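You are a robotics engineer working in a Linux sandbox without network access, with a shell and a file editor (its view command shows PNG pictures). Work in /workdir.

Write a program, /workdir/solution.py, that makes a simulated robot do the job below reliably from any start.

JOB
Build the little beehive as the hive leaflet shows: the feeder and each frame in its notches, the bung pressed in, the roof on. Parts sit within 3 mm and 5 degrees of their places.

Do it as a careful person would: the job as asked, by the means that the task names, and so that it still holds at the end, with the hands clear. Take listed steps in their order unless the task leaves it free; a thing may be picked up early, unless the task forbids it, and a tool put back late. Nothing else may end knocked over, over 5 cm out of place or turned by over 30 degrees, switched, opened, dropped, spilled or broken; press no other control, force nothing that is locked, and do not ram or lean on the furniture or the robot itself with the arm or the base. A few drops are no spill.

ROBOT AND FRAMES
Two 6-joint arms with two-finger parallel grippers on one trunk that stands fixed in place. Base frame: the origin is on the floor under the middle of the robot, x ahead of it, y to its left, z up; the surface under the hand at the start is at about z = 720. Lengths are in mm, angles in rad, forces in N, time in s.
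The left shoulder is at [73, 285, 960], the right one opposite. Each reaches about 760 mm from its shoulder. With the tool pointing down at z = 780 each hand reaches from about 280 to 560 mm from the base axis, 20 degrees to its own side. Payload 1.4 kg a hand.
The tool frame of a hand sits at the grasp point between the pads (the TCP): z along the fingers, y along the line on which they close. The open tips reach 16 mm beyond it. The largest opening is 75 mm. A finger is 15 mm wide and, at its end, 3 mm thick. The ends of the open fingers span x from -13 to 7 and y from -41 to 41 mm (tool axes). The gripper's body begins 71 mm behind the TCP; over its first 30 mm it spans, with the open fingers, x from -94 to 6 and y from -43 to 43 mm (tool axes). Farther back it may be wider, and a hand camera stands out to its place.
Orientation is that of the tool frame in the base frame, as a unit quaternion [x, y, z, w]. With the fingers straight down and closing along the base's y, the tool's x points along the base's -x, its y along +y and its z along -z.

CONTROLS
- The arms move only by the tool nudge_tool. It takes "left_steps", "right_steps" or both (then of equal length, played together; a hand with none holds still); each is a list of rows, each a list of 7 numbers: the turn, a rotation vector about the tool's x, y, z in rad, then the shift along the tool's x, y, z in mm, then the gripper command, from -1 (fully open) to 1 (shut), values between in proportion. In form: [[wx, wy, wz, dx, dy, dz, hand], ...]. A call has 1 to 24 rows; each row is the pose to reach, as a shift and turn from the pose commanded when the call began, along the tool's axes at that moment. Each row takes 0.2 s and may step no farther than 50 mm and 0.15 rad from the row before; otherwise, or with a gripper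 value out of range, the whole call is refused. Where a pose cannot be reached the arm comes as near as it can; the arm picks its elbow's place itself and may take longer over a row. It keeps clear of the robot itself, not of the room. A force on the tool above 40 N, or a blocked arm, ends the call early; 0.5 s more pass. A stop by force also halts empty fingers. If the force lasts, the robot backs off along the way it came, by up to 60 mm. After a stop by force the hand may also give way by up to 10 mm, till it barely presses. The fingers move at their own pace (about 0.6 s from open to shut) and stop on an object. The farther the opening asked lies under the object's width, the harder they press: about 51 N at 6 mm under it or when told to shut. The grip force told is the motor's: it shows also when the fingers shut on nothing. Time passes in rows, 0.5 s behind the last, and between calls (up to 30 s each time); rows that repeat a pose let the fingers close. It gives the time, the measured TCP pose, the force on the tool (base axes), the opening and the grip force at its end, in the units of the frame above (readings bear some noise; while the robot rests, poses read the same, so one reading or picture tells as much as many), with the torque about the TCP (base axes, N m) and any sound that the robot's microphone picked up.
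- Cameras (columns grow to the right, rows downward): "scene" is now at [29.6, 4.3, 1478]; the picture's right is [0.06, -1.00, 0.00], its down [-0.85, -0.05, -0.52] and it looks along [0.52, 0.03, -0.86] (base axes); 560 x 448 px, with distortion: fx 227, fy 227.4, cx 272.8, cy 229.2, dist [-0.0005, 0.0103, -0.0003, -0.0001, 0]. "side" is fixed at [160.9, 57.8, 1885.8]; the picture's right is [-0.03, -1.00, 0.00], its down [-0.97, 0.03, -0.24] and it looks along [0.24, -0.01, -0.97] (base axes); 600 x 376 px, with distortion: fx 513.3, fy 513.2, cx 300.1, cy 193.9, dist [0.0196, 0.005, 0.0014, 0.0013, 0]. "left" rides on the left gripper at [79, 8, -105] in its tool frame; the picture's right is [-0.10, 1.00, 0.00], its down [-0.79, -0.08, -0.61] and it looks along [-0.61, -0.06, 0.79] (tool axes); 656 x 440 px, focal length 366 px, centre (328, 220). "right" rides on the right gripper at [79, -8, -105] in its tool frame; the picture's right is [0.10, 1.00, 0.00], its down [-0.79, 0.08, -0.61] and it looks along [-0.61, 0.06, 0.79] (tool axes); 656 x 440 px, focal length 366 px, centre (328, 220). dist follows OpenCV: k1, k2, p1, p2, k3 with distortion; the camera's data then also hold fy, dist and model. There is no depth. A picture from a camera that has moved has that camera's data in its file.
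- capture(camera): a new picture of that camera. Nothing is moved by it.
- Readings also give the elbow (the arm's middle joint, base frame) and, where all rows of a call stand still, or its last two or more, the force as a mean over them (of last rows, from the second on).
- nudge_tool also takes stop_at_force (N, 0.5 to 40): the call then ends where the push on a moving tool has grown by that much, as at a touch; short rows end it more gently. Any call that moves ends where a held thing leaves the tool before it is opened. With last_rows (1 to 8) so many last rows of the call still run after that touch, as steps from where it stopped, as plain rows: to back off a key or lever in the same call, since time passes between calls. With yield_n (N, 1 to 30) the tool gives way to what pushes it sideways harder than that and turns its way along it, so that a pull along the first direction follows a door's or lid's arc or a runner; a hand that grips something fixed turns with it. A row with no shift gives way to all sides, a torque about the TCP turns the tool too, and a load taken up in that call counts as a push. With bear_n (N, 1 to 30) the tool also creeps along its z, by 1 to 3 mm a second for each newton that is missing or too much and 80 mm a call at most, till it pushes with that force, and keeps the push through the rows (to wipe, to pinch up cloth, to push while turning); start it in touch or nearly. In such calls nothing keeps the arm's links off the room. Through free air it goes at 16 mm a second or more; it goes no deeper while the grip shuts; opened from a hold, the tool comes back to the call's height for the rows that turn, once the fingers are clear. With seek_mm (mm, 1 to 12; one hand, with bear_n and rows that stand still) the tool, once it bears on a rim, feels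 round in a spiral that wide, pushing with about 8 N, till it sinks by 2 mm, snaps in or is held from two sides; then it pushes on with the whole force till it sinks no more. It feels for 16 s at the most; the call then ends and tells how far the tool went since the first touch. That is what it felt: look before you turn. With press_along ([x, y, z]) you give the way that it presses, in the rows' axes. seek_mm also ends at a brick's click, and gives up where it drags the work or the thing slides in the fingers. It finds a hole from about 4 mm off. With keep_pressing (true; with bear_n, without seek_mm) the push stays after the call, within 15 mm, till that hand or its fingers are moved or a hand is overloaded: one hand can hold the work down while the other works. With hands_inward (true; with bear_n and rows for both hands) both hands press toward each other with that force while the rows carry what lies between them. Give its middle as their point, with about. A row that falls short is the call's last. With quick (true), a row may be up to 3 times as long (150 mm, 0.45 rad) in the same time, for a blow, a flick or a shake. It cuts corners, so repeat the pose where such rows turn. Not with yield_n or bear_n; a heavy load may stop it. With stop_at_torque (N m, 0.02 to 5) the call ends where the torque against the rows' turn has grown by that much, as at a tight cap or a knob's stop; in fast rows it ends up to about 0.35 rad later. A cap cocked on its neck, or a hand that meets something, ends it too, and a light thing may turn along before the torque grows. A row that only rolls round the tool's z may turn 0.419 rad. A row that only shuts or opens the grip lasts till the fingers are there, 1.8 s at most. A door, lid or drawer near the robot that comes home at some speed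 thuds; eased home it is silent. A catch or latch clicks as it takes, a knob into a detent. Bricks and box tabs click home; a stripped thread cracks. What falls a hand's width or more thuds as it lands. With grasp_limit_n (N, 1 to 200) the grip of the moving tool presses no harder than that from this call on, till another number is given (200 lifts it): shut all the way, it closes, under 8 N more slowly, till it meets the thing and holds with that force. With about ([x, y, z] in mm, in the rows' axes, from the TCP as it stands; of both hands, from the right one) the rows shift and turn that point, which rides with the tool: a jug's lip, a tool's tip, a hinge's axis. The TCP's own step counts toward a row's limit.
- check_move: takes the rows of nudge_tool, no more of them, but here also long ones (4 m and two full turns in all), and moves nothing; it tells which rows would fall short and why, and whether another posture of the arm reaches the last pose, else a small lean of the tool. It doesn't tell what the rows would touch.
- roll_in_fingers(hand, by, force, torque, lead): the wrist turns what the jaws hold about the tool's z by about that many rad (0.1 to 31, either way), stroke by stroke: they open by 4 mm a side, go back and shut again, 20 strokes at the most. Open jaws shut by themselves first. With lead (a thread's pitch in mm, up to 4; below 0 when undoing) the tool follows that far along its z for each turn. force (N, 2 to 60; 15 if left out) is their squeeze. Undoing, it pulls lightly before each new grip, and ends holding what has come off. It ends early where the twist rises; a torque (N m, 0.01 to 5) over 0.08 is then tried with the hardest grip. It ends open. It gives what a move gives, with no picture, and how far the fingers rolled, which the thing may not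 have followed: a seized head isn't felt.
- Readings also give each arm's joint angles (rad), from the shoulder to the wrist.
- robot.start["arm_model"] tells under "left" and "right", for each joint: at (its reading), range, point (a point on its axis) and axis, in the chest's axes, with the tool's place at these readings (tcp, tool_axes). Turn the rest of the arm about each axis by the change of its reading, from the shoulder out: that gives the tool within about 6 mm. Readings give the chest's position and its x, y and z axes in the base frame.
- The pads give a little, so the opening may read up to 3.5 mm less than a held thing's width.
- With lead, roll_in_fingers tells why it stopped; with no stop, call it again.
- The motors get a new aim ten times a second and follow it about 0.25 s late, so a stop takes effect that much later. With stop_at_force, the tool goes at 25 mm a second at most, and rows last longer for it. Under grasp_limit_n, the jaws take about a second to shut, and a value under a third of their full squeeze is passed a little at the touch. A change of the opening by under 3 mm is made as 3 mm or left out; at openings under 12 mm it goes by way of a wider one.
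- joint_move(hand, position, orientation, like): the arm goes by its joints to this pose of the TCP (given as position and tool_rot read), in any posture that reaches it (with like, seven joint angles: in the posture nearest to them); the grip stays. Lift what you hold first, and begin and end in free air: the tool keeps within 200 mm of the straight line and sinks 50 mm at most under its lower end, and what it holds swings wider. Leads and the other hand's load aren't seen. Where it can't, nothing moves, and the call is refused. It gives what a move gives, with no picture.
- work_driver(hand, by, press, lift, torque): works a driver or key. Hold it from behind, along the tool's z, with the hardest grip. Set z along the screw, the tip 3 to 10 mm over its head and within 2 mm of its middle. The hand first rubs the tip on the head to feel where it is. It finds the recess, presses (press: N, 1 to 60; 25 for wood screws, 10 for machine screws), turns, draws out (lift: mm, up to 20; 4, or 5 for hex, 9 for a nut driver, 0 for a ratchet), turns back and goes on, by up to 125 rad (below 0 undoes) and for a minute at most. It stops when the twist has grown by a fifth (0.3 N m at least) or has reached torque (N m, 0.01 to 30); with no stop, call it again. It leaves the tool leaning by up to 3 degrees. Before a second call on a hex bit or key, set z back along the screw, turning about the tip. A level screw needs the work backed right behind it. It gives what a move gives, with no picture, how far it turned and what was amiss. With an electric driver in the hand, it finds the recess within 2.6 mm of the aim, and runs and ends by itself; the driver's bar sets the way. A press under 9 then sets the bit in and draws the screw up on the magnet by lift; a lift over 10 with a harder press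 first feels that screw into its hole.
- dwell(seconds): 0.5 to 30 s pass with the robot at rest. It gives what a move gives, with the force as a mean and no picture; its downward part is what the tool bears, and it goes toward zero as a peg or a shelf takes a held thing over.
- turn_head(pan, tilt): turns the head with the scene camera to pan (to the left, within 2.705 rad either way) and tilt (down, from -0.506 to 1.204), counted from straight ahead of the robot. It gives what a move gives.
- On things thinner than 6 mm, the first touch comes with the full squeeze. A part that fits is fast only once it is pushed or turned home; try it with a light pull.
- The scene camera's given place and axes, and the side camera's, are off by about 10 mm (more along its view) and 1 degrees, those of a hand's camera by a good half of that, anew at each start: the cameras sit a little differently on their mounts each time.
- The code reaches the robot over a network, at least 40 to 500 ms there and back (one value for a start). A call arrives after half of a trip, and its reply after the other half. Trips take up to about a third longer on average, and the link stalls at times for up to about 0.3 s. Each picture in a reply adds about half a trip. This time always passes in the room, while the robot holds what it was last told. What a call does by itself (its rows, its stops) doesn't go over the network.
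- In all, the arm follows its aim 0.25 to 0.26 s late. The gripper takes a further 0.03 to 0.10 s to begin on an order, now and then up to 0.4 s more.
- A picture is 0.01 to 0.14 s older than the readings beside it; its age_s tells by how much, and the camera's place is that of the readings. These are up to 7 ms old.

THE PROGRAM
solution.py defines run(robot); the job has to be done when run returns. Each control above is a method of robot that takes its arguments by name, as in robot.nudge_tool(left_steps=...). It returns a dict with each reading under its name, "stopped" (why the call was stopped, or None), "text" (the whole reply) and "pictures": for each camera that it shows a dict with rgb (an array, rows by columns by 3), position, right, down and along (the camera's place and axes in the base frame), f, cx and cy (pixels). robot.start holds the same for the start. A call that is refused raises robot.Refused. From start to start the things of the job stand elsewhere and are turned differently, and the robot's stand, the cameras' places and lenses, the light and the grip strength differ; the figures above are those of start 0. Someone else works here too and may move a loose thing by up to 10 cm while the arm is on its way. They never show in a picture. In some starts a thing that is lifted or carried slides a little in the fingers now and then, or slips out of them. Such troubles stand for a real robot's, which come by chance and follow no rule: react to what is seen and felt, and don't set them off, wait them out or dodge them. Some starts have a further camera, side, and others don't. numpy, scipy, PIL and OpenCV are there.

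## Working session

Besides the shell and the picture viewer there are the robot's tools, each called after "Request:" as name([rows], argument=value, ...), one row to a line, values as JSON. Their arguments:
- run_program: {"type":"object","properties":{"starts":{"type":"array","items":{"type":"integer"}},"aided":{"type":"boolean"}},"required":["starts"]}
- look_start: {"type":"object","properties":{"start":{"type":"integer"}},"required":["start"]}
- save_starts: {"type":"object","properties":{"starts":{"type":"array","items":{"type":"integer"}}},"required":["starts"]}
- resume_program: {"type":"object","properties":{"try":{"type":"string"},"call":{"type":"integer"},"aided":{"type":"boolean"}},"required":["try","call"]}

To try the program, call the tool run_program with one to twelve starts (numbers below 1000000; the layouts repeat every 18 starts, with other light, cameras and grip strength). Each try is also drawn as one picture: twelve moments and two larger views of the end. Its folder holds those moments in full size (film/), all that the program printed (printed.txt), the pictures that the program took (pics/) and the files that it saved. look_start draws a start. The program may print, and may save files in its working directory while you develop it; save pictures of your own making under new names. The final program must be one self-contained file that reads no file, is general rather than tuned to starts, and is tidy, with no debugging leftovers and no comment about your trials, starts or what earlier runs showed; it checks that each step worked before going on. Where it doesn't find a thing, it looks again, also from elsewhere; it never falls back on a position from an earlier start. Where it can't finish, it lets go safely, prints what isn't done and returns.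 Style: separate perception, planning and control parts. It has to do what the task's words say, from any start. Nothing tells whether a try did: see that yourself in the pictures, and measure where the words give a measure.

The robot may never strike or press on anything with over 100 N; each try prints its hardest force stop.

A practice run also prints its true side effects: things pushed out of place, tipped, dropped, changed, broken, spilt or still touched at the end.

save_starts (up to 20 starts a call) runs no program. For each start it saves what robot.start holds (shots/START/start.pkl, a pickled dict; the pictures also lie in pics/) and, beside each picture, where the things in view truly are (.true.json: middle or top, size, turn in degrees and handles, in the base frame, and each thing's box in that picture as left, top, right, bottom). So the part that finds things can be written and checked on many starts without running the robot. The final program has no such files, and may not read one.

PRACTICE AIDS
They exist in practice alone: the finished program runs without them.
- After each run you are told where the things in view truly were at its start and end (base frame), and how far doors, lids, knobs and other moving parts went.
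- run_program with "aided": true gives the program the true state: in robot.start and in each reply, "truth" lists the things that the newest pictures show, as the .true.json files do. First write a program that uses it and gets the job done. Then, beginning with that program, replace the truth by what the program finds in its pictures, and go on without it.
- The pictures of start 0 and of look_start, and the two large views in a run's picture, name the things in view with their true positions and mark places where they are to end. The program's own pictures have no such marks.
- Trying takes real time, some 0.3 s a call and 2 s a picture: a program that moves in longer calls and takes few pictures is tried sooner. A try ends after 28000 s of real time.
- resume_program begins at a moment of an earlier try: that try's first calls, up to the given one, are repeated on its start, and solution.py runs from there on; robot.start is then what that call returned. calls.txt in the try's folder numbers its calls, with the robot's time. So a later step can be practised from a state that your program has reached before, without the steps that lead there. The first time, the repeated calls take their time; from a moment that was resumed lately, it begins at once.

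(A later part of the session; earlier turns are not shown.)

```bash
cd /workdir; cat src/j_arms.py; sed -n 1,110p src/l_scout.py
```

```text
# ======================================================================================
# Control I: moving the arms and the fingers
# ======================================================================================

MOST_ROWS = 24
MOST_LEAD = 0.07  # rad by which a joint is urged on against a drag
EMPTY = 4.0  # fingers that shut to less than this hold nothing


class Mishap(Exception):
    """Something did not go as planned; the step is taken up anew from what is then seen."""


class Astray(Mishap):
    """The hive is not where it was believed to be."""


class Adrift(Mishap):
    """It is not known how a held part lies in the fingers."""


def grip_command(width):
    return float(np.clip(1 - 2 * width / OPEN_WIDTH, -1, 1))


class Arms:
    """Sends the arms to true poses. The commands lead the soft joints by what load and friction take away."""

    def __init__(self, robot, world):
        self.robot, self.world = robot, world
        self.grip, self.drag, self.snapped = {hand: -1.0 for hand in SIDE}, {}, False
        self._take(robot.start)
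        self.aim = {hand: self._aim_at(hand, world.reading[hand]) for hand in SIDE}

    def _take(self, reply):
        self.reply = reply
        self.snapped |= any(sound in reply["text"].partition("heard:")[2] for sound in ("snap", "click"))
        for hand in SIDE:
            told = pose(reply[f"{hand}_position"], Rotation.from_quat(reply[f"{hand}_tool_rot"]).as_matrix())
            self.world.told[hand] = told
            self.world.read(hand, told)
            self.world.width[hand] = float(reply[f"{hand}_width"])

    def _aim_at(self, hand, reading):
        """The pose to command so that the joints come to read so."""
        return link_poses(shoulder(hand), within_limits(reading - sag(reading, *self.world.load[hand])))[-1]

    def _nudge(self, hand, aims):
        """One call through these aims; gives why it stopped early, or None."""
        twists = [to_twist(inverse(self.aim[hand]) @ aim) for aim in aims]
        rows = [[*map(float, v[3:]), *map(float, v[:3]), self.grip[hand]] for v in twists]
        try:
            self._take(self.robot.nudge_tool(**{f"{hand}_steps": rows}))
        except self.robot.Refused as refusal:
            raise Mishap(f"a move of the {hand} arm was refused: {refusal}")
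        self.aim[hand] = aims[-1]
        return self.reply["stopped"]

    def _play(self, hand, aims, step):
        """Passes through finely spaced aims, `step` mm a row."""
        while len(aims):
            rows, last, k = [], self.aim[hand], 0
            while k < len(aims) and len(rows) < MOST_ROWS:
                ahead = [max(mm / step, degrees / min(7.5, 0.22 * step)) for mm, degrees in
                         (gap(last, aim) for aim in aims[k:k + 40])]
                if ahead[0] > 1:
                    last = blend(last, aims[k], 0.95 / ahead[0])
                else:
                    k += next((n for n, size in enumerate(ahead) if size > 1), len(ahead))
                    last = aims[k - 1]
                rows.append(last)
            aims = aims[k:]
            stopped = self._nudge(hand, rows)
            if stopped:
                return stopped
        return None

    def _follow(self, hand, postures, step, touching=False):
        """Passes through true postures. In free air, where the arm comes to rest also corrects its next commands."""
        readings = [self.world.reading[hand]] + [self.world.reading_for(hand, q) for q in postures]
        self.drag[hand] = np.clip(readings[-1] - readings[-3:][0], -FRICTION, FRICTION)
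        stopped = self._play(hand, [self._aim_at(hand, reading + self.drag[hand]) for reading in readings[1:]], step)
        if stopped:
            self.world.bear(hand, max(self.world.load[hand][0], 0.0))
        if stopped or not touching:
            self._correct_aim(hand)
        if stopped:
            raise Mishap(f"the {hand} arm was {stopped}")

    def _correct_aim(self, hand):
        """Takes the last command for one that brings the arm to where it has come to rest."""
        felt = self._aim_at(hand, self.world.reading[hand] + self.drag[hand])
        self.aim[hand] = blend(self.aim[hand], felt, 0.5 if gap(self.aim[hand], felt)[0] < 5 else 1.0)

    def go(self, hand, posture, opening=None):
        """Goes to a posture by a free route; the fingers may change their opening on the way."""
        space = Space.now(self.world, hand)
        route = space.route(self.world.posture(hand), posture, max(self.world.width[hand], opening or 0))
        if route is None or space.clearance(posture[None], opening or self.world.width[hand])[0] < -3:
            raise Mishap(f"no free route for the {hand} arm")
        for number, (a, b) in enumerate(zip(route, route[1:]), 2):
            if opening and number == len(route):
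                self.grip[hand] = grip_command(opening)
            self._follow(hand, space.sweep(a, b, 8.0)[1:], 30.0 if space.load else 42.0)
            if gap(self.world.pose(hand), space.tool(b))[0] > 25:
                raise Mishap(f"the {hand} arm fell short on its route")

    def line(self, hand, tool, step=20.0, touching=False, weight=None):
        """Goes straight to a tool pose. With a weight (kg), the hand first takes so much of its part's weight;
        less than none presses the part down."""
        start = self.world.pose(hand)
        if weight is not None:
            self.world.bear(hand, weight)
        shares = np.linspace(0, 1, 2 + int(max(gap(start, tool)) / 5))[weight is None:]
        tools = np.array([blend(start, tool, share) for share in shares])
        self._follow(hand, joint_angles(self.world.value[hand, "base"], tools), step, touching)

    def glide(self, hand, shifts):
        """Draws the fingertips slowly through these shifts, and lets them sink with what they stand on.
        Each command leads by as much as the drag has kept the joints behind so far."""
        world, lead = self.world, 0.0
        base, start = world.value[hand, "base"], world.pose(hand)
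        for offset in (*shifts[1:], shifts[-1], shifts[-1]):
            tool = pose(offset) @ start
            self._follow(hand, joint_angles(base, tool)[None] + lead, 8.0, touching=True)
            sunk = min(apply(world.pose(hand), FINGERTIP)[2] - apply(tool, FINGERTIP)[2], 0)
            lead = np.clip(lead + joint_angles(base, shift(z=sunk) @ tool) - world.posture(hand), -MOST_LEAD, MOST_LEAD)

    def bear(self, hand, weight):
        self.line(hand, self.world.pose(hand), step=12.0, touching=True, weight=weight)

    def push(self, hand, weight):
        """Presses down with so much weight (kg) for a moment, unless the robot ends the push before."""
        world, posture, load = self.world, self.world.posture(hand), self.world.load[hand]

        def aim(share):
            world.bear(hand, -share * weight)
            return self._aim_at(hand, world.reading_for(hand, posture))

        mm, degrees = gap(self.aim[hand], aim(1.0))
        rising = [aim(share) for share in np.linspace(0, 1, 2 + int(max(mm / 40, degrees / 7)))[1:]]
        world.load[hand] = load
        if self._nudge(hand, [*rising, rising[-1], *rising[::-1], self.aim[hand]]):
            self.aim[hand] = world.told[hand]

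    def stray(self, hand, tool, back, points):
        """How far points that ride with the tool lie from their places at a tool pose: across `back`, and along it."""
        error = apply(self.world.pose(hand), points) - apply(tool, points)
        along = error @ back
        return np.linalg.norm(error - np.outer(along, back), axis=1).max(), along.mean()

    def line_up(self, hand, tool, back, points, tolerance, tries=4):
        """Goes to a tool pose in free air, over and over till the points lie in line with their places."""
        for _ in range(tries):
            across, along = self.stray(hand, tool, back, points)
            if across < tolerance and abs(along) < 2.5:
                break
            self.line(hand, tool, step=12.0)
            if gap(self.world.pose(hand), tool)[0] > 12:
                raise Mishap(f"something holds the {hand} hand back")

    def feel(self, hand, tool, back, points, shortfall):
        """Goes slowly to a tool pose that may bring a touch; tells if the points got there but for the shortfall.
        A hand that stays behind is urged on once, since the joints' friction can hold it back too."""
        self.line(hand, tool, step=6.5, touching=True)
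        if shortfall < self.stray(hand, tool, back, points)[1] < shortfall + 4:
            self._correct_aim(hand)
            self.line(hand, tool, step=6.5, touching=True)
        return self.stray(hand, tool, back, points)[1] < shortfall

    def is_close(self, hand):
        """Whether an arm is so close to something that it may touch it."""
        return Space.now(self.world, hand).clearance(self.world.posture(hand)[None], self.world.width[hand])[0] < 8

    def park(self, hand, others=()):
        posture = parking(self.world, hand, others)
        if travel(self.world.posture(hand), posture) > 40:
            self.go(hand, posture)

    def make_way(self, hand, tools):
        """Parks an arm if it is in the way of these poses of the other hand."""
        space = Space(self.world, OTHER[hand], arm_bodies(self.world, hand))
        others = space.solve(tools)[0]
        if space.clearance(others, OPEN_WIDTH, 60.0).min() < 55:
            self.park(hand, others)

    def fingers(self, hand, width):
        """Sets the opening; 0 shuts the fingers on what lies between them."""
        self.grip[hand] = grip_command(width)
        self._nudge(hand, [self.aim[hand]] * 3)
        for _ in range(3):
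            before = self.world.width[hand]
            if abs(before - width) < 2.0 or width == 0 and self.reply[f"{hand}_grasp_force"] > 25:
                break
            self._nudge(hand, [self.aim[hand]])
            if abs(self.world.width[hand] - before) < 0.4:
                break
# ======================================================================================
# Control II: taking the cameras round to find the parts
# ======================================================================================

# Corners of each hand's side of the table, from the middle of the site.
ZONES = {"left": ((-230, 190), (220, 520)), "right": ((-250, -610), (190, -70))}
HOMES = {"crown": "right", "feeder": "right", "slide": "right", "bung": "right", "box": "left", "roof": "left"}
# Heights on the parts at which another part may come to lie.
TOPS = {"floor": (DECK,), "box": (BOX_HEIGHT,), "rack": (RACK_LEDGE + 10,),
        "crown": (CROWN_THICKNESS, CROWN_HEIGHT), "roof": (46,)}


def middle_of(world, name):
    return apply(world.pose(name), part_of(name).body.middle)


def around(point, reach):
    return point[:2] - reach, point[:2] + reach


def grid(low, high, z, step=35.0):
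    xs, ys = (np.linspace(low[k], high[k], 2 + int((high[k] - low[k]) / step)) for k in (0, 1))
    return np.array([(x, y, z) for x in xs for y in ys])


def lying_poses(world, name, fallen_at=None):
    """The ways a part may lie: on the table or a board, and after a fall also on the things round that place."""
    levels = {BOARD} if name == "stock" else {TABLE, BOARD}
    for other in world.holder if fallen_at is not None else ():
        body, T = part_of(other).body, world.pose(other)
        if other != name and body.distance(apply(inverse(T), np.array([[*fallen_at[:2], T[2, 3]]])), 99.0)[0] < 80:
            levels |= {8 * round((T[2, 3] + z) / 8) for z in TOPS.get(other.split()[0], ())}
    return [shift(z=z) @ rest for rest in part_of(name).rests for z in sorted(levels)]


def stands_out(sightings, lead):
    """Whether the best sighting fits well, and better than any other guess by a lead that grows with its size."""
    rival = max([s.weight for s in sightings if s.differs(sightings[0])] + [0])
    needed = rival + max(lead, 3) * (1 + rival / 400)
    return bool(sightings) and sightings[0].rating > 0.58 and sightings[0].weight > needed


class Scout:
    def __init__(self, world, arms, eyes):
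        self.world, self.arms, self.eyes = world, arms, eyes
        self.last_seen, self.last_rest, self.fallen = {}, {}, {}

    def place_camera(self, hand, wish):
        posture = viewpoint(self.world, hand, wish)
        if posture is None:
            raise Mishap(f"the {hand} camera has no place to look from")
        self.arms.go(hand, posture, None if self.world.held(hand) else OPEN_WIDTH)

    def view_of(self, hand, wish):
        self.place_camera(hand, wish)
        picture = self.eyes.shoot(hand)
        self.eyes.see_landmark(hand, picture, wish.subjects)
        return View(self.world, hand, picture)

    def zone(self, hand):
        return [self.world.site()[:2, 3] + corner for corner in ZONES[hand]]

    def anchor(self, hand):
        """Finds the hive's floor, and learns from it how the hand and its camera truly stand."""
        world, known = self.world, "floor" in self.world.holder
        for k, guess in enumerate(((480, 20), (590, 0), (390, 20), (480, -60), (590, 70), (500, 120), (500, -120))):
            middle = world.pose("floor")[:2, 3] - (20, 0) if known else np.array(guess)
            points = grid(middle - (130, 170), middle + (130, 170), TABLE + DECK)
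            self.place_camera(hand, Wish(points, 400, (0.45 + 0.1 * k, -0.2 * SIDE[hand], -1), ["floor"]))
            picture = self.eyes.shoot(hand)
            self.eyes.see_fingers(hand, picture)
            zone = around(middle, 90) if known else ((300, -200), (720, 200))
            if self.eyes.spot(hand, picture, "floor", zone, 0.76 - 0.035 * k):
                return
        raise Mishap("the hive's floor is not to be seen")

    def find_hive(self, hand):
        """Finds the hive anew, by the uppermost of its large parts."""
        world, pile = self.world, self.world.pile("floor")
        top = [name for name in ("floor", "box", "crown") if name in pile][-1]
        middle = middle_of(world, top)
        for lean in (0.0, 0.4, -0.4):
            self.place_camera(hand, Wish(grid(*around(middle, 160), middle[2]), 420, (0.5, lean, -1), pile))
            picture = self.eyes.shoot(hand)
            self.eyes.see_landmark(hand, picture, pile)
            if self.eyes.spot(hand, picture, top, around(middle, 130), 0.58, pile):
                return
        raise Mishap("the hive is not to be seen")

    def open_table(self, zone):
        """Points just over the table, where a part could lie."""
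        points = grid(*zone, BOARD + 8)
        return points[distances(points, scenery(self.world), 5.0) > 0]

    def next_view(self, hand, zone, views):
        """A view of that stretch of the zone which the views so far have shown least."""
        points = self.open_table(zone)
        shown = np.reshape([view.shows(points) & (np.linalg.norm(points - view.eye, axis=1) < 600) for view in views],
                           (len(views), len(points)))
        weights = np.exp(-((points[:, None] - points) ** 2).sum(2) / (2 * 120.0 ** 2)) * 0.15 ** shown.sum(0)
        k = weights.sum(1).argmax()
        earlier = [unit(points[k] - view.eye) for view, showed in zip(views, shown[:, k]) if showed]
        slant = np.clip((points[k, 0] - 250) / 500, 0.1, 0.7)
        return self.view_of(hand, Wish(points, 370, (slant, 0, -1), (), earlier, weights[k] ** 0.8))

    def tour(self, hand, views, share):
        """Adds views of a hand's side of the table till they show so much of it."""
        zone, views = self.zone(hand), list(views)
        points = self.open_table(zone)
        while len(views) < 2 or len(views) < 5 and np.any([view.shows(points) for view in views], 0).mean() < share:
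```

```bash
cd /workdir; cat mock.py; cat dev_rec.py; cat stats.py
```

```text
# offline logic test: kinematic robot, perception faked from the truth.  mock.py layout[,..] [parts..]
import sys,os,pickle,time,glob,traceback
for f in sorted(glob.glob('/workdir/src/*.py')): exec(compile(open(f).read(),f,'exec'))
np.set_printoptions(precision=1,suppress=True,linewidth=200)
TRUE=pickle.load(open('/workdir/v/truth18.pkl','rb')); VERB=os.environ.get('V')
def tilt_of(T): return np.degrees(np.arccos(np.clip(T[2, 2], -1, 1)))
def say(*a):
    if VERB: print('   ',*a,flush=True)
class Mock:
    class Refused(Exception): pass
    def __init__(s,i):
        s.rng=r=np.random.default_rng(i); s.P={k:v.copy() for k,v in TRUE[i%18].items() if k!='stock'}; s.t=0; s.calls=0
        for n in s.P:   # rest on whatever is below
            if n in('slide','roof','crown','feeder','bung','box') and not (n=='feeder' and s.P[n][2,3]>803):
                low=apply(s.P[n],part_of(n).body.corners)[:,2].min(); s.P[n][2,3]+=max(0,720-low)
        s.off={h:r.normal(size=6)*np.radians([1,1,1.2,1.8,1.8,1.8]) for h in SIDE}; s.base={h:shoulder(h)@from_twist(r.normal(size=6)*[4,4,3,.006,.006,.006]) for h in SIDE}
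        s.mount={h:CAMERA_MOUNT[h]@from_twist(r.normal(size=6)*[3,3,3,.008,.008,.008]) for h in SIDE}
        s.told={'left':shift(274,13,984)@DOWN,'right':shift(286,-270,1022)@DOWN}; s.cmd=dict(s.told); s.w={h:75.0 for h in SIDE}; s.hold={}; s.hits={}; s.kg={}
        s.start=s.reply(None)
    def links(s,h,told=None):
        q=joint_angles(shoulder(h),s.told[h] if told is None else told)
        return link_poses(s.base[h],q+s.off[h]+FLEX*gravity_torques(link_poses(shoulder(h),q),*(s.world.load[h] if hasattr(s,'world') else ())))
    def reply(s,stopped):
        r=dict(t=s.t,stopped=stopped,text='',pictures={})
        for h in SIDE: r.update({h+'_position':s.told[h][:3,3].copy(),h+'_tool_rot':Rotation.from_matrix(s.told[h][:3,:3]).as_quat(),h+'_width':s.w[h],h+'_force':[0,0,0],h+'_grasp_force':50.0*(h in s.hold)})
        return r
    def extent(s,h,T):
        back,front=-9,5; pts=np.array([(x,y,z) for x,z in ((0,13),(0,8),(-8,6),(3,4),(-8,0)) for y in np.arange(-s.w[h]/2-.01,s.w[h]/2+.2,.2)]); best=None
        for n,P in s.P.items():
            if n in('rack','floor'): continue
            loc=apply(inverse(P)@T,pts); ins=np.min([so.depth(loc) for so in part_of(n).body.solids],0)<0
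            if ins.any() and (best is None or ins.sum()>best[0]): best=(ins.sum(),n,pts[ins,1].min(),pts[ins,1].max())
        return best
    def nudge_tool(s,left_steps=None,right_steps=None,**o):
        s.calls+=1; h='left' if left_steps else 'right'; rows=left_steps or right_steps; C=s.cmd[h]; last=pose(); stopped=None
        assert 1<=len(rows)<=24
        for v in rows:
            D=from_twist(np.r_[v[3:6],v[:3]]); mm,deg=gap(last,D); assert mm<=50 and deg<=8.59,(mm,deg); last=D; s.t+=.2
            q=joint_angles(shoulder(h),C@D); qc=np.clip(q,JOINT_LOW,JOINT_HIGH); T=link_poses(shoulder(h),qc)[-1]; s.cmd[h]=T
            if gap(T,C@D)[0]>8: s.hits['limit '+h]=round(max(s.hits.get('limit '+h,0),gap(T,C@D)[0]))
            qe=qc; ld=s.world.load[h]
            if h in s.hold:
                ramp=min(1,(rows.index(v)+1)/min(len(rows),3)); k=s.kg.get(h,0); ld=(k+(max(ld[0],0)-k)*ramp,ld[1])
            if v is rows[-1]: s.kg[h]=max(ld[0],0)
            for _ in range(4 if ld else 0): LL=link_poses(shoulder(h),qe); qe=qc+(gravity_torques(LL,*ld)-gravity_torques(LL))/STIFFNESS
            T=link_poses(shoulder(h),qe+s.rng.normal(size=6)*.0007-np.clip(qe-joint_angles(shoulder(h),s.told[h]),-FRICTION,FRICTION))[-1]
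            L=s.links(h,T); held=s.hold.get(h,(None,))[0]; both=held and s.hold.get(OTHER[h],(None,))[0]==held
            if held and not both:
                P=L[-1]@s.hold[h][1]; pts=apply(P,part_of(held).skin); old=apply(s.P[held],part_of(held).skin)
                seat=SEATS.get(held); floor=719.5
                if seat:
                    S=s.P[seat.base]@seat.place; e=apply(s.P[held],part_of(held).body.middle)-apply(S,part_of(held).body.middle)
                    if np.hypot(*e[:2])<9: floor=apply(S,part_of(held).skin)[:,2].min()-.3
                if pts[:,2].min()<floor and pts[:,2].min()<old[:,2].min():
                    k=np.clip((old[:,2].min()-floor)/(old[:,2].min()-pts[:,2].min()),0,1); T=blend(s.told[h],T,k); L=s.links(h,T); P=L[-1]@s.hold[h][1]; stopped='touch' if o else None
                s.P[held]=P
                for n,Q in s.P.items():
                    if n!=held and not(held=='roof' and n not in('floor','rack')) and not(held=='bung' and n=='crown'):
                        d=distances(pts,[(part_of(n).body,Q)],5.0).min()
                        if d<-3.1: s.hits[f'{held}>{n}']=round(min(s.hits.get(f'{held}>{n}',0),d),1); say('HIT',held,n,d,'call',s.calls,(inverse(Q)@P)[:3,3],[f.name for f in traceback.extract_stack()[2:-3]][4:])
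            s.told[h]=T
            balls=arm_balls(round(s.w[h])); pts=np.einsum('nij,nj->ni',L[balls[:,0].astype(int)][:,:3,:3],balls[:,1:4])+L[balls[:,0].astype(int)][:,:3,3]
            Lo=s.links(OTHER[h])
            for n,B in [(n,[(part_of(n).body,Q)]) for n,Q in s.P.items() if n!=held]+[('table',[(TABLE_TOP,pose())]),('around',[(SURROUNDINGS,s.P['floor'])]),('arm',[(gripper_body(round(s.w[OTHER[h]])),Lo[-1])]+[(b,Lo[k]) for k,b in LINK_BODIES])]:
                d=(distances(pts,B,balls[:,4]+5)-balls[:,4]).min()
                if d<-1 and n!='bung': s.hits[f'{h[0]}>{n}']=round(min(s.hits.get(f'{h[0]}>{n}',0),d),1); say('HIT',h,n,d,'call',s.calls,[f.name for f in traceback.extract_stack()[2:-3]])
            want=(1-v[6])*37.5
            if want>s.w[h]+1:
                s.hold.pop(h,None); s.w[h]=want
            elif h not in s.hold and want<s.w[h]-1:
                e=s.extent(h,L[-1])
                if e and want<e[3]-e[2]:
                    G=inverse(L[-1])@s.P[e[1]]; k=np.argmax(np.abs(G[1,:3])); ax=G[:3,k]*np.sign(G[1,k])
                    if e[1]!='bung': G=from_twist(np.r_[0,0,0,np.cross(ax,Y)])@G
                    G=shift(y=-(e[2]+e[3])/2)@G; s.hold[h]=(e[1],G); s.P[e[1]]=L[-1]@G; s.w[h]=min(75.,e[3]-e[2]+8); e2=s.extent(h,L[-1]); s.w[h]=e2[3]-e2[2] if e2 and e2[1]==e[1] else e[3]-e[2]
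                else: s.w[h]=want
            if stopped: break
        s.t+=.7
        return s.reply(stopped)
    def capture(s,camera):
        s.calls+=1; C=s.told[camera]@CAMERA_MOUNT[camera]
        return dict(pictures={camera:dict(rgb=np.zeros((440,656,3),np.uint8),f=366,cx=328,cy=220,position=C[:3,3],right=C[:3,0],down=C[:3,1],along=C[:3,2],
            true=(inverse(s.links(camera)[-1]@s.mount[camera]),{k:v.copy() for k,v in s.P.items()},inverse(s.mount[camera])))})
_init=Picture.__init__
def init(s,d): _init(s,d); s.true=d['true']
Picture.__init__=init
def candidates(p,body):
    back,P,tool=p.true
    return [back@T@A for n,T in {**P,'stock':P['rack']}.items() if part_of(n).body is body for A in part_of(n).alike] or [tool]
def fit_body(p,body,T,cov,screens=()):
    G=min(candidates(p,body),key=lambda G:gap(G,T)[0]+2*gap(G,T)[1]); o=Outline(p,body,T,screens); v=to_twist(inverse(T)@G)
    if len(o)<8: return Match(T)
    if v@np.linalg.solve(cov+spread(.7,.3),v)>40: return Match(T,np.zeros((10,10)),np.zeros(10),.3,len(o),0)
    o=Outline(p,body,G,screens); J=o.jacobian(G)[1]; hits=np.bincount(body.edge[o.index])[body.edge[o.index]]; w=.6/(.5+.08*hits); e=np.random.normal(size=len(o))*.4
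    return Match(G,J.T@(J*w[:,None]),J.T@(w*e),.85,len(o),1)
def search(views,name,rests,low,high,guesses=(),fits=6):
    out=[]; part=part_of(name)
    for n in views[-1].picture.true[1]:
        if part_of(n) is not part_of('rack' if name=='stock' else name): continue
        best=max(views,key=lambda v:len(Outline(v.picture,part.body,v.picture.true[0]@v.picture.true[1][n],v.arms))); G=best.picture.true[0]@views[-1].picture.true[1][n]
        m=fit_body(best.picture,part.body,G,spread(1,1),best.arms); T=best.camera@G
        if m.count>25 and (np.array(low)-90<T[:2,3]).all() and (T[:2,3]<np.array(high)+90).all() and not is_taken(views[0].world,name,T):
            x=Sighting(name,T,doubt_about(part.body.middle,1.5,1)); x.hits,x.count,x.match=.85*m.count,m.count,m; out.append(x)
    return out
_plan=plan_legs
def plan_legs(w,n,*a,**k):
    t=time.time(); L=_plan(w,n,*a,**k); txt=L and ' '.join('%s%s(w%d t%d%s)'%(l.hand[0],'~'*l.end.in_air,l.grasp.width,tilt_of(l.end.T@l.grasp.T@DOWN),(' a%d'%l.grasp.askew if l.grasp.askew else '')+' m%d'%(100*Space(w,l.hand,()).solve(np.array([l.start.T,l.end.T,l.end.clear])@l.grasp.T)[1].min())) for l in L)
    say('PLAN',n,txt,'%.1fs'%(time.time()-t)); PL.update({n:txt} if not PL.get(n) else {}); return L
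_bi=Builder.__init__
def bi(s,r): _bi(s,r); r.world=s.world
Builder.__init__=bi
_print=print; MSG=[]
def print(*a,**k):
    if VERB: _print(*a,**k)
    elif not k: MSG.append(' '.join(map(str,a)))
def _push(s,h,kg): s.snapped=kg>2.5; say('push',h,kg,'tilt %d'%tilt_of(s.world.pose(h)@DOWN),s.world.posture(h),sag(s.world.posture(h),1.0)*100)
Arms.push=_push
_glide=Arms.glide
def glide(s,h,tools):
    m=s.robot; tip=apply(m.links(h)[-1],FINGERTIP); n=min(m.P,key=lambda n:np.linalg.norm(apply(m.P[n],part_of(n).body.middle)-tip)); d=tools[-1]-(15*unit(tools[-1]) if n=='roof' else 0)
    MSG.append(f'drag {n} {d}'); _glide(s,h,tools); m.P[n]=pose(d)@m.P[n]
Arms.glide=glide
Eyes.is_turned_round=lambda *a: False
if os.environ.get('PRE'): exec(open(os.environ['PRE']).read())
if __name__=='__main__':
    if sys.argv[2:]:
        for k in list(SEATS):
            if k not in sys.argv[2:]: del SEATS[k]
    for i in map(int,sys.argv[1].split(',')):
        PL={}; MSG.clear(); np.random.seed(i); m=Mock(i); t=time.time()
        try: run(m)
        except Exception: _print(traceback.format_exc()[-700:])
        bad={n:round(float(e)) for n,se in SEATS.items() if (e:=offset_of(n,m.P[n],m.P[se.base]@se.place))>3}
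        _print(f'== {i} sim {m.t:.0f} cpu {time.time()-t:.0f} calls {m.calls} bad {bad} hits',{k:float(v) for k,v in m.hits.items()},'\n   ',{k:v for k,v in PL.items() if v is None or ') ' in v or ' a' in v or os.environ.get('ALL')},'\n   ',list(dict.fromkeys(MSG)),flush=True)
# ---- development only: records every picture with the belief before it, and logs the steps
import pickle, time as _time, resource, traceback
_LOG=open('log.txt','w'); _TR=open('trace.txt','w'); _N=[0]; _T0=_time.time(); _R=[None]; _CALLS=[]; _CAP=[1900]
np.set_printoptions(precision=1,suppress=True,linewidth=200)
DEG=np.array([1,1,1,57.3,57.3,57.3])
def tilt_of(T): return np.degrees(np.arccos(np.clip(T[2, 2], -1, 1)))
_print=print
def log(*a): _print(*a,file=_LOG,flush=True)
def print(*a): log('PRINT',*a); _print(*a)
class _Rec:
    def __init__(s,r): s.r=r; s.start=r.start; s.calls=0; s.t=0; s.Refused=r.Refused; _R[0]=s; s.cmd={h:pose(r.start[h+'_position'],Rotation.from_quat(r.start[h+'_tool_rot']).as_matrix()) for h in SIDE}
    def capture(s,**k):
        s.calls+=1; s.last=s.r.capture(**k); return s.last
    def __getattr__(s,n):
        def f(**k):
            s.calls+=1; r=getattr(s.r,n)(**k); s.t=r.get('t',s.t)
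            if s.t>_CAP[0]: raise KeyboardInterrupt('time cap')
            extra=[l for l in r['text'].split('\n') if not l.startswith(('t:','left','right','chest','head')) and l.strip()]
            extra=[l[:130] for l in extra if not l.startswith(('stopped','stops so far'))]
            if r.get('stopped') or extra: log('  NOTE',s.calls,(r['stopped'] or '')[:130],extra,r['left_force'],r['right_force'])
            for h in SIDE:
                if h+'_steps' in k:
                    M=pose(r[h+'_position'],Rotation.from_quat(r[h+'_tool_rot']).as_matrix()); v=k[h+'_steps'][-1]
                    s.cmd[h]=s.cmd[h]@from_twist(np.r_[v[3:6],v[:3]]) if not r.get('stopped') else M
                    C=s.cmd[h]; w=s.world; _CALLS.append((s.calls,h,C,M,w.held(h),w.load[h],np.array(r[h+'_force']),np.array(r[h+'_wrist_torque'])))
                    _print(s.calls,h[0],len(k[h+'_steps']),'t%.1f'%s.t,M[:3,3],'lead',C[:3,3]-M[:3,3],np.degrees(Rotation.from_matrix(C[:3,:3]@M[:3,:3].T).as_rotvec()),'F',np.array(r[h+'_force']),'w',r[h+'_width'],r[h+'_grasp_force'],'STOP'*bool(r.get('stopped')),file=_TR,flush=True)
            return r
        return f
def _wrap(c,n,post):
    f=getattr(c,n)
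    def g(self,*a,**k):
        r=f(self,*a,**k); post(self,r,*a,**k); return r
    setattr(c,n,g)
def _shot(self,p,hand):
    _N[0]+=1; r=self.robot.last; d=dict(r['pictures'][hand]); d['rgb']=cv2.imencode('.png',d['rgb'])[1]
    pickle.dump(dict(hand=hand,world=self.world.__dict__,data=d,truth=r.get('truth')),open('s%03d.pkl'%_N[0],'wb'))
    log('shot',_N[0],hand,'call',self.robot.calls,'t %.0f real %.0f cpu %.0f mem %d'%(self.robot.t,_time.time()-_T0,_time.process_time(),resource.getrusage(0).ru_maxrss/1000))
_wrap(Eyes,'shoot',_shot)
_wrap(Builder,'__init__',lambda s,r,robot: setattr(robot,'world',s.world))
_fit=fit_body; _M=[]
def fit_body(p,b,T,*a,**k): m=_fit(p,b,T,*a,**k); _M.append((m,T)); del _M[:-4]; return m
_see=Eyes.see
def _see2(s,h,p,n,*a,**k):
    _M.clear(); r=_see(s,h,p,n,*a,**k); m,T=max(_M,key=lambda x:x[0].score-.04*(x is not _M[0]))
    log('   see',n,r,'/'.join('%.2f'%x[0].score for x in _M),'n%d'%m.count,to_twist(inverse(T)@m.T)*DEG); return r
Eyes.see=_see2
_wrap(Eyes,'spot',lambda s,r,h,p,n,*a: log('   spot',n,r))
_search=search
def search(views,n,*a,**k):
    R=_search(views,n,*a,**k); log('  search',n,*['%.2f:%.0f(%d,%d,%d|%d/%d)'%(x.rating,x.weight,*apply(x.T,part_of(n).body.middle),yaw_of(x.T),tilt_of(x.T)) for x in R[:1]+[x for x in R if x.differs(R[0])][:2]]); return R
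_pl=plan_legs
def plan_legs(w,n,*a,**k):
    L=_pl(w,n,*a,**k); log('PLAN',n,L and ['%s%s w%d t%d a%d @%s'%(l.hand[0],'~'*l.end.in_air,l.grasp.width,tilt_of(l.end.T@l.grasp.T@DOWN),l.grasp.askew,(l.grasp.T@shift(z=8))[:3,3].round()) for l in L]); return L
_wrap(Arms,'fingers',lambda s,r,h,w,**k: log('  fingers',h,'%.0f'%w,s.world.width[h],s.reply[h+'_grasp_force'],s.reply[h+'_force']))
_wrap(Arms,'line_up',lambda s,r,h,T,b,P,*a,**k: log('  line_up',np.array(s.stray(h,T,b,P)),'call',s.robot.calls))
_wrap(Arms,'go',lambda s,r,h,q,*a: log('  go',h,s.world.pose(h)[:3,3],'call',s.robot.calls))
_wrap(Arms,'bear',lambda s,r,h,kg: log('  bear',kg,s.world.pose(h)[:3,3],s.reply[h+'_force'],'call',s.robot.calls))
_wrap(Handler,'feel_way_in',lambda s,r,h,T,P: len(T) and log('  lead' if len(T)==1 and s.world.held(h)[0]=='f' else '  feel',r,np.array(s.arms.stray(h,T[-1],UP,P)),s.arms.reply[h+'_force'],'call',s.arms.robot.calls))
_wrap(Arms,'push',lambda s,r,h,kg: log('  push',h,kg,s.snapped,s.world.pose(h)[:3,3],'call',s.robot.calls))
_wrap(Arms,'glide',lambda s,r,h,T: log('  glide',h,T[-1],s.world.pose(h)[:3,3],'tilt %d'%tilt_of(s.world.pose(h)@DOWN),'call',s.robot.calls))
_wrap(Eyes,'is_turned_round',lambda s,r,h,p,n: r and log('  TURNED',n))
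_mis=misfit
def misfit(w,n):
    r=_mis(w,n); T,C=w.relative(SEATS[n].base,n); log('  misfit',n,np.array(r),'sd',np.sqrt(np.diag(C))*DEG,T[:3,3]); return r
_run=run
def run(robot):
    try: _run(_Rec(robot))
    except (Exception,KeyboardInterrupt): log(traceback.format_exc()); _print('CRASH')
    pickle.dump(_CALLS,open('calls.pkl','wb'))
import sys,re,glob
for d in sorted(glob.glob('runs/%s_start*'%sys.argv[1]),key=lambda d:int(d.split('start')[1])):
    out=[];cur=None;t='?'
    for l in open(d+'/log.txt'):
        m=re.match(r'PLAN (\w+(?: \d)?) ',l)
        if m and m[1]!=cur: cur=m[1]; out.append(' '+cur.replace('frame ','f')+':')
        if l.startswith('  feel'): out.append('+' if 'True' in l else '-')
        if l.startswith('PRINT Trouble'): out.append('!')
        if l.startswith('  fingers') and l.split()[2]=='0': out.append('g')
        if 'heard: ' in l: out.append('<'+re.search(r"heard: ([a-z, ]+)",l)[1]+'>')
        m=re.match(r'shot (\d+) .* t (\d+) real (\d+)',l)
        if m: t='shots %s t %s real %s'%m.groups()
    print(d.split('/')[1],t,'\n  ',''.join(out))
    if len(sys.argv)>2:
        for l in open(d+'/log.txt'):
            if l.startswith('PRINT'): print('      ',l[6:130].rstrip())
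```

```bash
cd /workdir; export OMP_NUM_THREADS=1 OPENBLAS_NUM_THREADS=1; python stats.py 037; python stats.py 035; awk '/^PLAN roof/{f=1} f' runs/037_start145/log.txt | cut -c1-150 | head -120
```

```text
037_start145 shots 174 t 1234 real 5696 
    box:g+ slide:gg+ feeder:g+ f1:gg+ f2:g+ f3:g+ f4:g+ f5:g+ crown:g+ bung:g+g<snap> roof:g--------!g-----++-!g!g+
037_start147 shots 148 t 926 real 3800 
    box:g+ slide:gggg+ feeder:g+ f1:g!gg+ f2:gg+ f3:g+ f4:g+ f5:g+ crown:g!gg+ bung:g++g<snap> roof:g+
037_start149 shots 159 t 862 real 3768 
    box:g+ slide:gg+ feeder:g+ f1:g+ f2:g+ f3:g+ f4:g+ f5:g+ crown:g++++++g+ bung:g+g<snap> roof:g+
037_start152 shots 142 t 946 real 3968 
    box:g+ slide:gg+ feeder:g+ f1:gg+g+ f2:gg+ f3:g+ f4:g+ f5:g+ crown:gg+ bung:g+g<snap> roof:g+
037_start155 shots 139 t 989 real 3932 
    box:g++ slide:gg+ feeder:g+ f1:g+ f2:g+ f3:g+ f4:g!gg+ f5:g+ crown:g!g+ bung:g+g<snap> roof:g+
037_start160 shots 132 t 862 real 3614 
    box:g+ slide:g!ggg+ feeder:g+ f1:g+ f2:g+ f3:g+ f4:g+ f5:g+ crown:g+ bung:g+g<snap> roof:g+
035_start126 shots 142 t 868 real 3591 
    box:g+ slide:gg+ feeder:g+ f1:g+ f2:g+ f3:g+ f4:g+ f5:g+ crown:g+g+ bung:g+g<snap> roof:g+
035_start128 shots 185 t 1357 real 6076 
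    box:g+ slide:gg+ feeder:g+ f1:g+ f2:gg+ f3:g+ f4:g+ f5:g+ crown:gg++++++g++ bung:g+g<snap> roof:ggg-++
035_start130 shots 156 t 1113 real 4554 
    box:g+ slide:gg+ feeder:g+ f1:g+ f2:gg+ f3:g+ f4:g+ f5:g+ crown:g+++ bung:g+g<snap> roof:gg!gg+
035_start132 shots 146 t 1092 real 4328 
    box:g+ slide:gg+ feeder:g+ f1:gg+ f2:gg+ f3:g+ f4:g+ f5:g+ crown:g+ bung:g+g<snap> roof:ggg--+
035_start136 shots 133 t 943 real 3875 
    box:g+ slide:gg+ feeder:g+ f1:g+ f2:g+ f3:g+ f4:g+ f5:g+ crown:g+ bung:g+g<snap> roof:ggg+
035_start143 shots 168 t 1037 real 4239 
    box:g+ slide:gg+ feeder:g+ f1:gg+ f2:gg+ f3:g+ f4:g+ f5:g+ crown:gg+ bung:g+g<snap> crown:g++++ roof:ggg+
PLAN roof ['l w15 t64 a0 @[ 0. 12. 56.]']
  go left [670.5 343.4 810.2] call 405
shot 125 left call 406 t 926 real 3798 cpu 326 mem 563
   see roof True 0.80 n193 [-0.3 -3.5  2.3  0.   0.3  0.5]
  line_up [0.8 0.3] call 407
  line_up [ 1.2 -0.5] call 410
  fingers left 0 15.7 57.1 [-2.7, 0.5, 0.7]
shot 126 left call 413 t 938 real 3833 cpu 327 mem 563
   see roof None 0.00 n0 [0. 0. 0. 0. 0. 0.]
PLAN roof ['l w15 t65 a0 @[-0. 11. 58.]']
  go left [556.3  12.5 966.7] call 416
  go right [395.2 -60.4 921.8] call 417
shot 127 left call 418 t 954 real 3894 cpu 330 mem 564
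   see box None 0.00 n0 [-0.  0.  0.  0.  0.  0.]
   see roof None 0.00 n0 [0. 0. 0. 0. 0. 0.]
shot 128 right call 419 t 954 real 3898 cpu 330 mem 564
   see box True 0.74/0.81 n249 [-0.9 -1.2  0.9 -0.8  0.1 -0.8]
   see roof True 0.81 n158 [-0.3  5.6 -0.6  0.8  1.4  0.6]
  line_up [ 2.5 -0.4] call 420
shot 129 left call 422 t 959 real 3915 cpu 332 mem 564
   see box None 0.00 n0 [0. 0. 0. 0. 0. 0.]
   see roof None 0.00 n0 [-0.  0.  0.  0.  0.  0.]
shot 130 right call 423 t 959 real 3919 cpu 332 mem 564
   see box True 0.82 n241 [ 0.2 -0.5  0.1 -0.1 -0.  -0.3]
   see roof True 0.71/0.72/0.73/0.75 n204 [ 1.6  0.5 -0.3  0.2 -1.1  0.7]
  line_up [1.1 1.2] call 426
  feel False [ 2.5 34.8] [-10.9, 1.7, -2.3] call 428
shot 131 left call 430 t 971 real 3969 cpu 333 mem 564
   see box None 0.00 n0 [0. 0. 0. 0. 0. 0.]
   see roof None 0.00 n0 [0. 0. 0. 0. 0. 0.]
shot 132 right call 431 t 971 real 3973 cpu 333 mem 564
   see box True 0.82 n249 [ 0.  -0.1  0.1 -0.  -0.1 -0. ]
   see roof True 0.72/0.73/0.75/0.77 n214 [ 2.7  5.4  0.5  1.6 -0.4 -0.3]
  line_up [ 1.1 -0.9] call 433
  feel False [ 2.6 37.6] [-2.8, -0.3, 0.0] call 435
shot 133 left call 437 t 981 real 4019 cpu 335 mem 564
   see box None 0.00 n0 [-0.  0. -0.  0.  0.  0.]
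   see roof None 0.00 n0 [0. 0. 0. 0. 0. 0.]
shot 134 right call 438 t 981 real 4023 cpu 335 mem 564
   see box True 0.83 n246 [-0.1  0.  -0.1 -0.  -0.  -0. ]
   see roof True 0.76/0.75/0.79/0.76 n204 [ 0.8  2.6 -0.2  1.5 -0.3  0.7]
  line_up [ 2.2 -1.3] call 442
  feel False [ 3.8 34.9] [-10.2, 0.2, -1.5] call 444
shot 135 left call 446 t 993 real 4079 cpu 337 mem 564
   see box None 0.00 n0 [0. 0. 0. 0. 0. 0.]
   see roof None 0.00 n0 [-0.  0.  0.  0.  0.  0.]
shot 136 right call 447 t 993 real 4084 cpu 337 mem 564
   see box True 0.82 n244 [ 0.  -0.1 -0.1 -0.  -0.  -0. ]
   see roof True 0.73/0.74/0.73/0.78 n216 [ 2.3  6.  -0.4  2.1 -0.1 -1. ]
  line_up [ 0.7 -1.1] call 449
  feel False [ 1.9 35.6] [-2.7, -0.5, -0.9] call 451
shot 137 left call 453 t 1003 real 4150 cpu 339 mem 564
   see box None 0.00 n0 [-0.  0.  0.  0.  0.  0.]
   see roof None 0.00 n0 [0. 0. 0. 0. 0. 0.]
shot 138 right call 454 t 1003 real 4155 cpu 339 mem 564
   see box True 0.82 n242 [ 0.2  0.1 -0.2 -0.  -0.   0. ]
   see roof True 0.74/0.74/0.73/0.79 n219 [ 2.4  7.2 -1.2  1.4 -0.2 -1.3]
  line_up [ 1.3 -2. ] call 456
  feel False [ 0.8 36.4] [2.1, -1.4, -0.1] call 458
shot 139 left call 460 t 1013 real 4219 cpu 341 mem 564
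   see box None 0.00 n0 [0. 0. 0. 0. 0. 0.]
   see roof None 0.00 n0 [0. 0. 0. 0. 0. 0.]
shot 140 right call 461 t 1013 real 4225 cpu 341 mem 564
   see box True 0.81 n244 [ 0.1  0.  -0.  -0.  -0.  -0. ]
   see roof True 0.70/0.70/0.70/0.71 n224 [ 0.4  4.1  0.4  1.1 -0.1  0.1]
  line_up [0.8 1.1] call 465
  feel False [ 2.7 36. ] [3.7, -1.6, -0.2] call 467
shot 141 left call 469 t 1026 real 4301 cpu 343 mem 564
   see box None 0.00 n0 [0. 0. 0. 0. 0. 0.]
   see roof None 0.00 n0 [ 0.  0. -0.  0.  0.  0.]
shot 142 right call 470 t 1026 real 4306 cpu 343 mem 564
   see box True 0.81 n242 [ 0.1 -0.1 -0.1 -0.  -0.  -0. ]
   see roof True 0.71/0.72/0.72/0.73 n223 [-0.2  0.3 -0.7  1.8 -0.1  0.1]
  line_up [ 1.  -0.6] call 474
  feel False [ 3.1 36.8] [-1.4, 0.8, 0.8] call 476
shot 143 left call 478 t 1038 real 4380 cpu 344 mem 564
   see box None 0.00 n0 [-0.  0.  0.  0.  0.  0.]
   see roof None 0.00 n0 [ 0.  0. -0.  0.  0.  0.]
shot 144 right call 479 t 1038 real 4384 cpu 344 mem 564
   see box True 0.82 n247 [-0.1 -0.1 -0.1 -0.  -0.   0. ]
   see roof True 0.74/0.74/0.74/0.78 n213 [ 2.3  4.9  0.3  0.2 -0.4 -1.4]
  line_up [0.4 0.8] call 480
  feel False [ 4.4 36.9] [-8.5, -1.6, 1.0] call 482
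PRINT Trouble: the roof did not go into its place.
  fingers left 0 15.7 57.4 [-0.8, -1.1, 1.5]
  misfit roof [ 3.7 37.   0.1] sd [0.9 0.5 0.4 0.2 0.3 0.5] [  3.8  -0.3 130.3]
  go right [ 186.6 -507.2 1233.3] call 485
PLAN roof ['l w15 t76 a0 @[-0.  9. 57.]']
  go left [558.3  10.9 960.7] call 486
  go right [ 406.9 -108.7  890.7] call 487
shot 145 left call 488 t 1060 real 4501 cpu 347 mem 564
   see box None 0.00 n0 [0. 0. 0. 0. 0. 0.]
   see roof None 0.00 n0 [ 0.  0. -0.  0.  0.  0.]
shot 146 right call 489 t 1060 real 4507 cpu 347 mem 564
   see box True 0.80 n284 [-1.7  1.6 -0.6  0.3  0.5  0.7]
   see roof True 0.82 n181 [-1.  -0.3  1.7  0.1 -0.4 -0.6]
  line_up [3.4 0.7] call 489
shot 147 left call 491 t 1064 real 4524 cpu 348 mem 564
   see box None 0.00 n0 [0. 0. 0. 0. 0. 0.]
   see roof None 0.00 n0 [0. 0. 0. 0. 0. 0.]
shot 148 right call 492 t 1064 real 4530 cpu 348 mem 564
   see box True 0.79 n278 [ 0.   0.2 -0.2  0.1  0.1  0.1]
   see roof True 0.68/0.69/0.77/0.74 n166 [-2.7 -1.1 -3.   0.1  2.1 -0.8]
  line_up [0.7 1.7] call 496
  feel False [ 1.6 39.3] [2.2, -0.4, 0.2] call 497
shot 149 left call 499 t 1075 real 4587 cpu 350 mem 564
   see box None 0.00 n0 [0. 0. 0. 0. 0. 0.]
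   see roof None 0.00 n0 [ 0.  0. -0.  0.  0.  0.]
shot 150 right call 500 t 1075 real 4592 cpu 350 mem 564
   see box True 0.81 n236 [ 3.4 -0.7  3.5 -0.  -0.6  0.3]
   see roof True 0.70/0.71/0.72/0.72 n166 [ 2.   2.3  0.4  0.4 -0.6  0.4]
  line_up [ 1.1 -1.2] call 502
  feel False [ 1.6 35.8] [5.9, 1.2, -0.2] call 504
shot 151 left call 508 t 1088 real 4656 cpu 352 mem 564
   see box None 0.00 n0 [0. 0. 0. 0. 0. 0.]
   see roof None 0.00 n0 [ 0.  0. -0.  0.  0.  0.]
shot 152 right call 509 t 1088 real 4662 cpu 352 mem 564
   see box True 0.79 n278 [ 0.1 -0.1 -0.5 -0.1 -0.   0. ]
   see roof True 0.70/0.69/0.71/0.73 n169 [ 0.6  1.4 -0.3  0.8 -0.  -0.2]
  line_up [0.8 0. ] call 510
```

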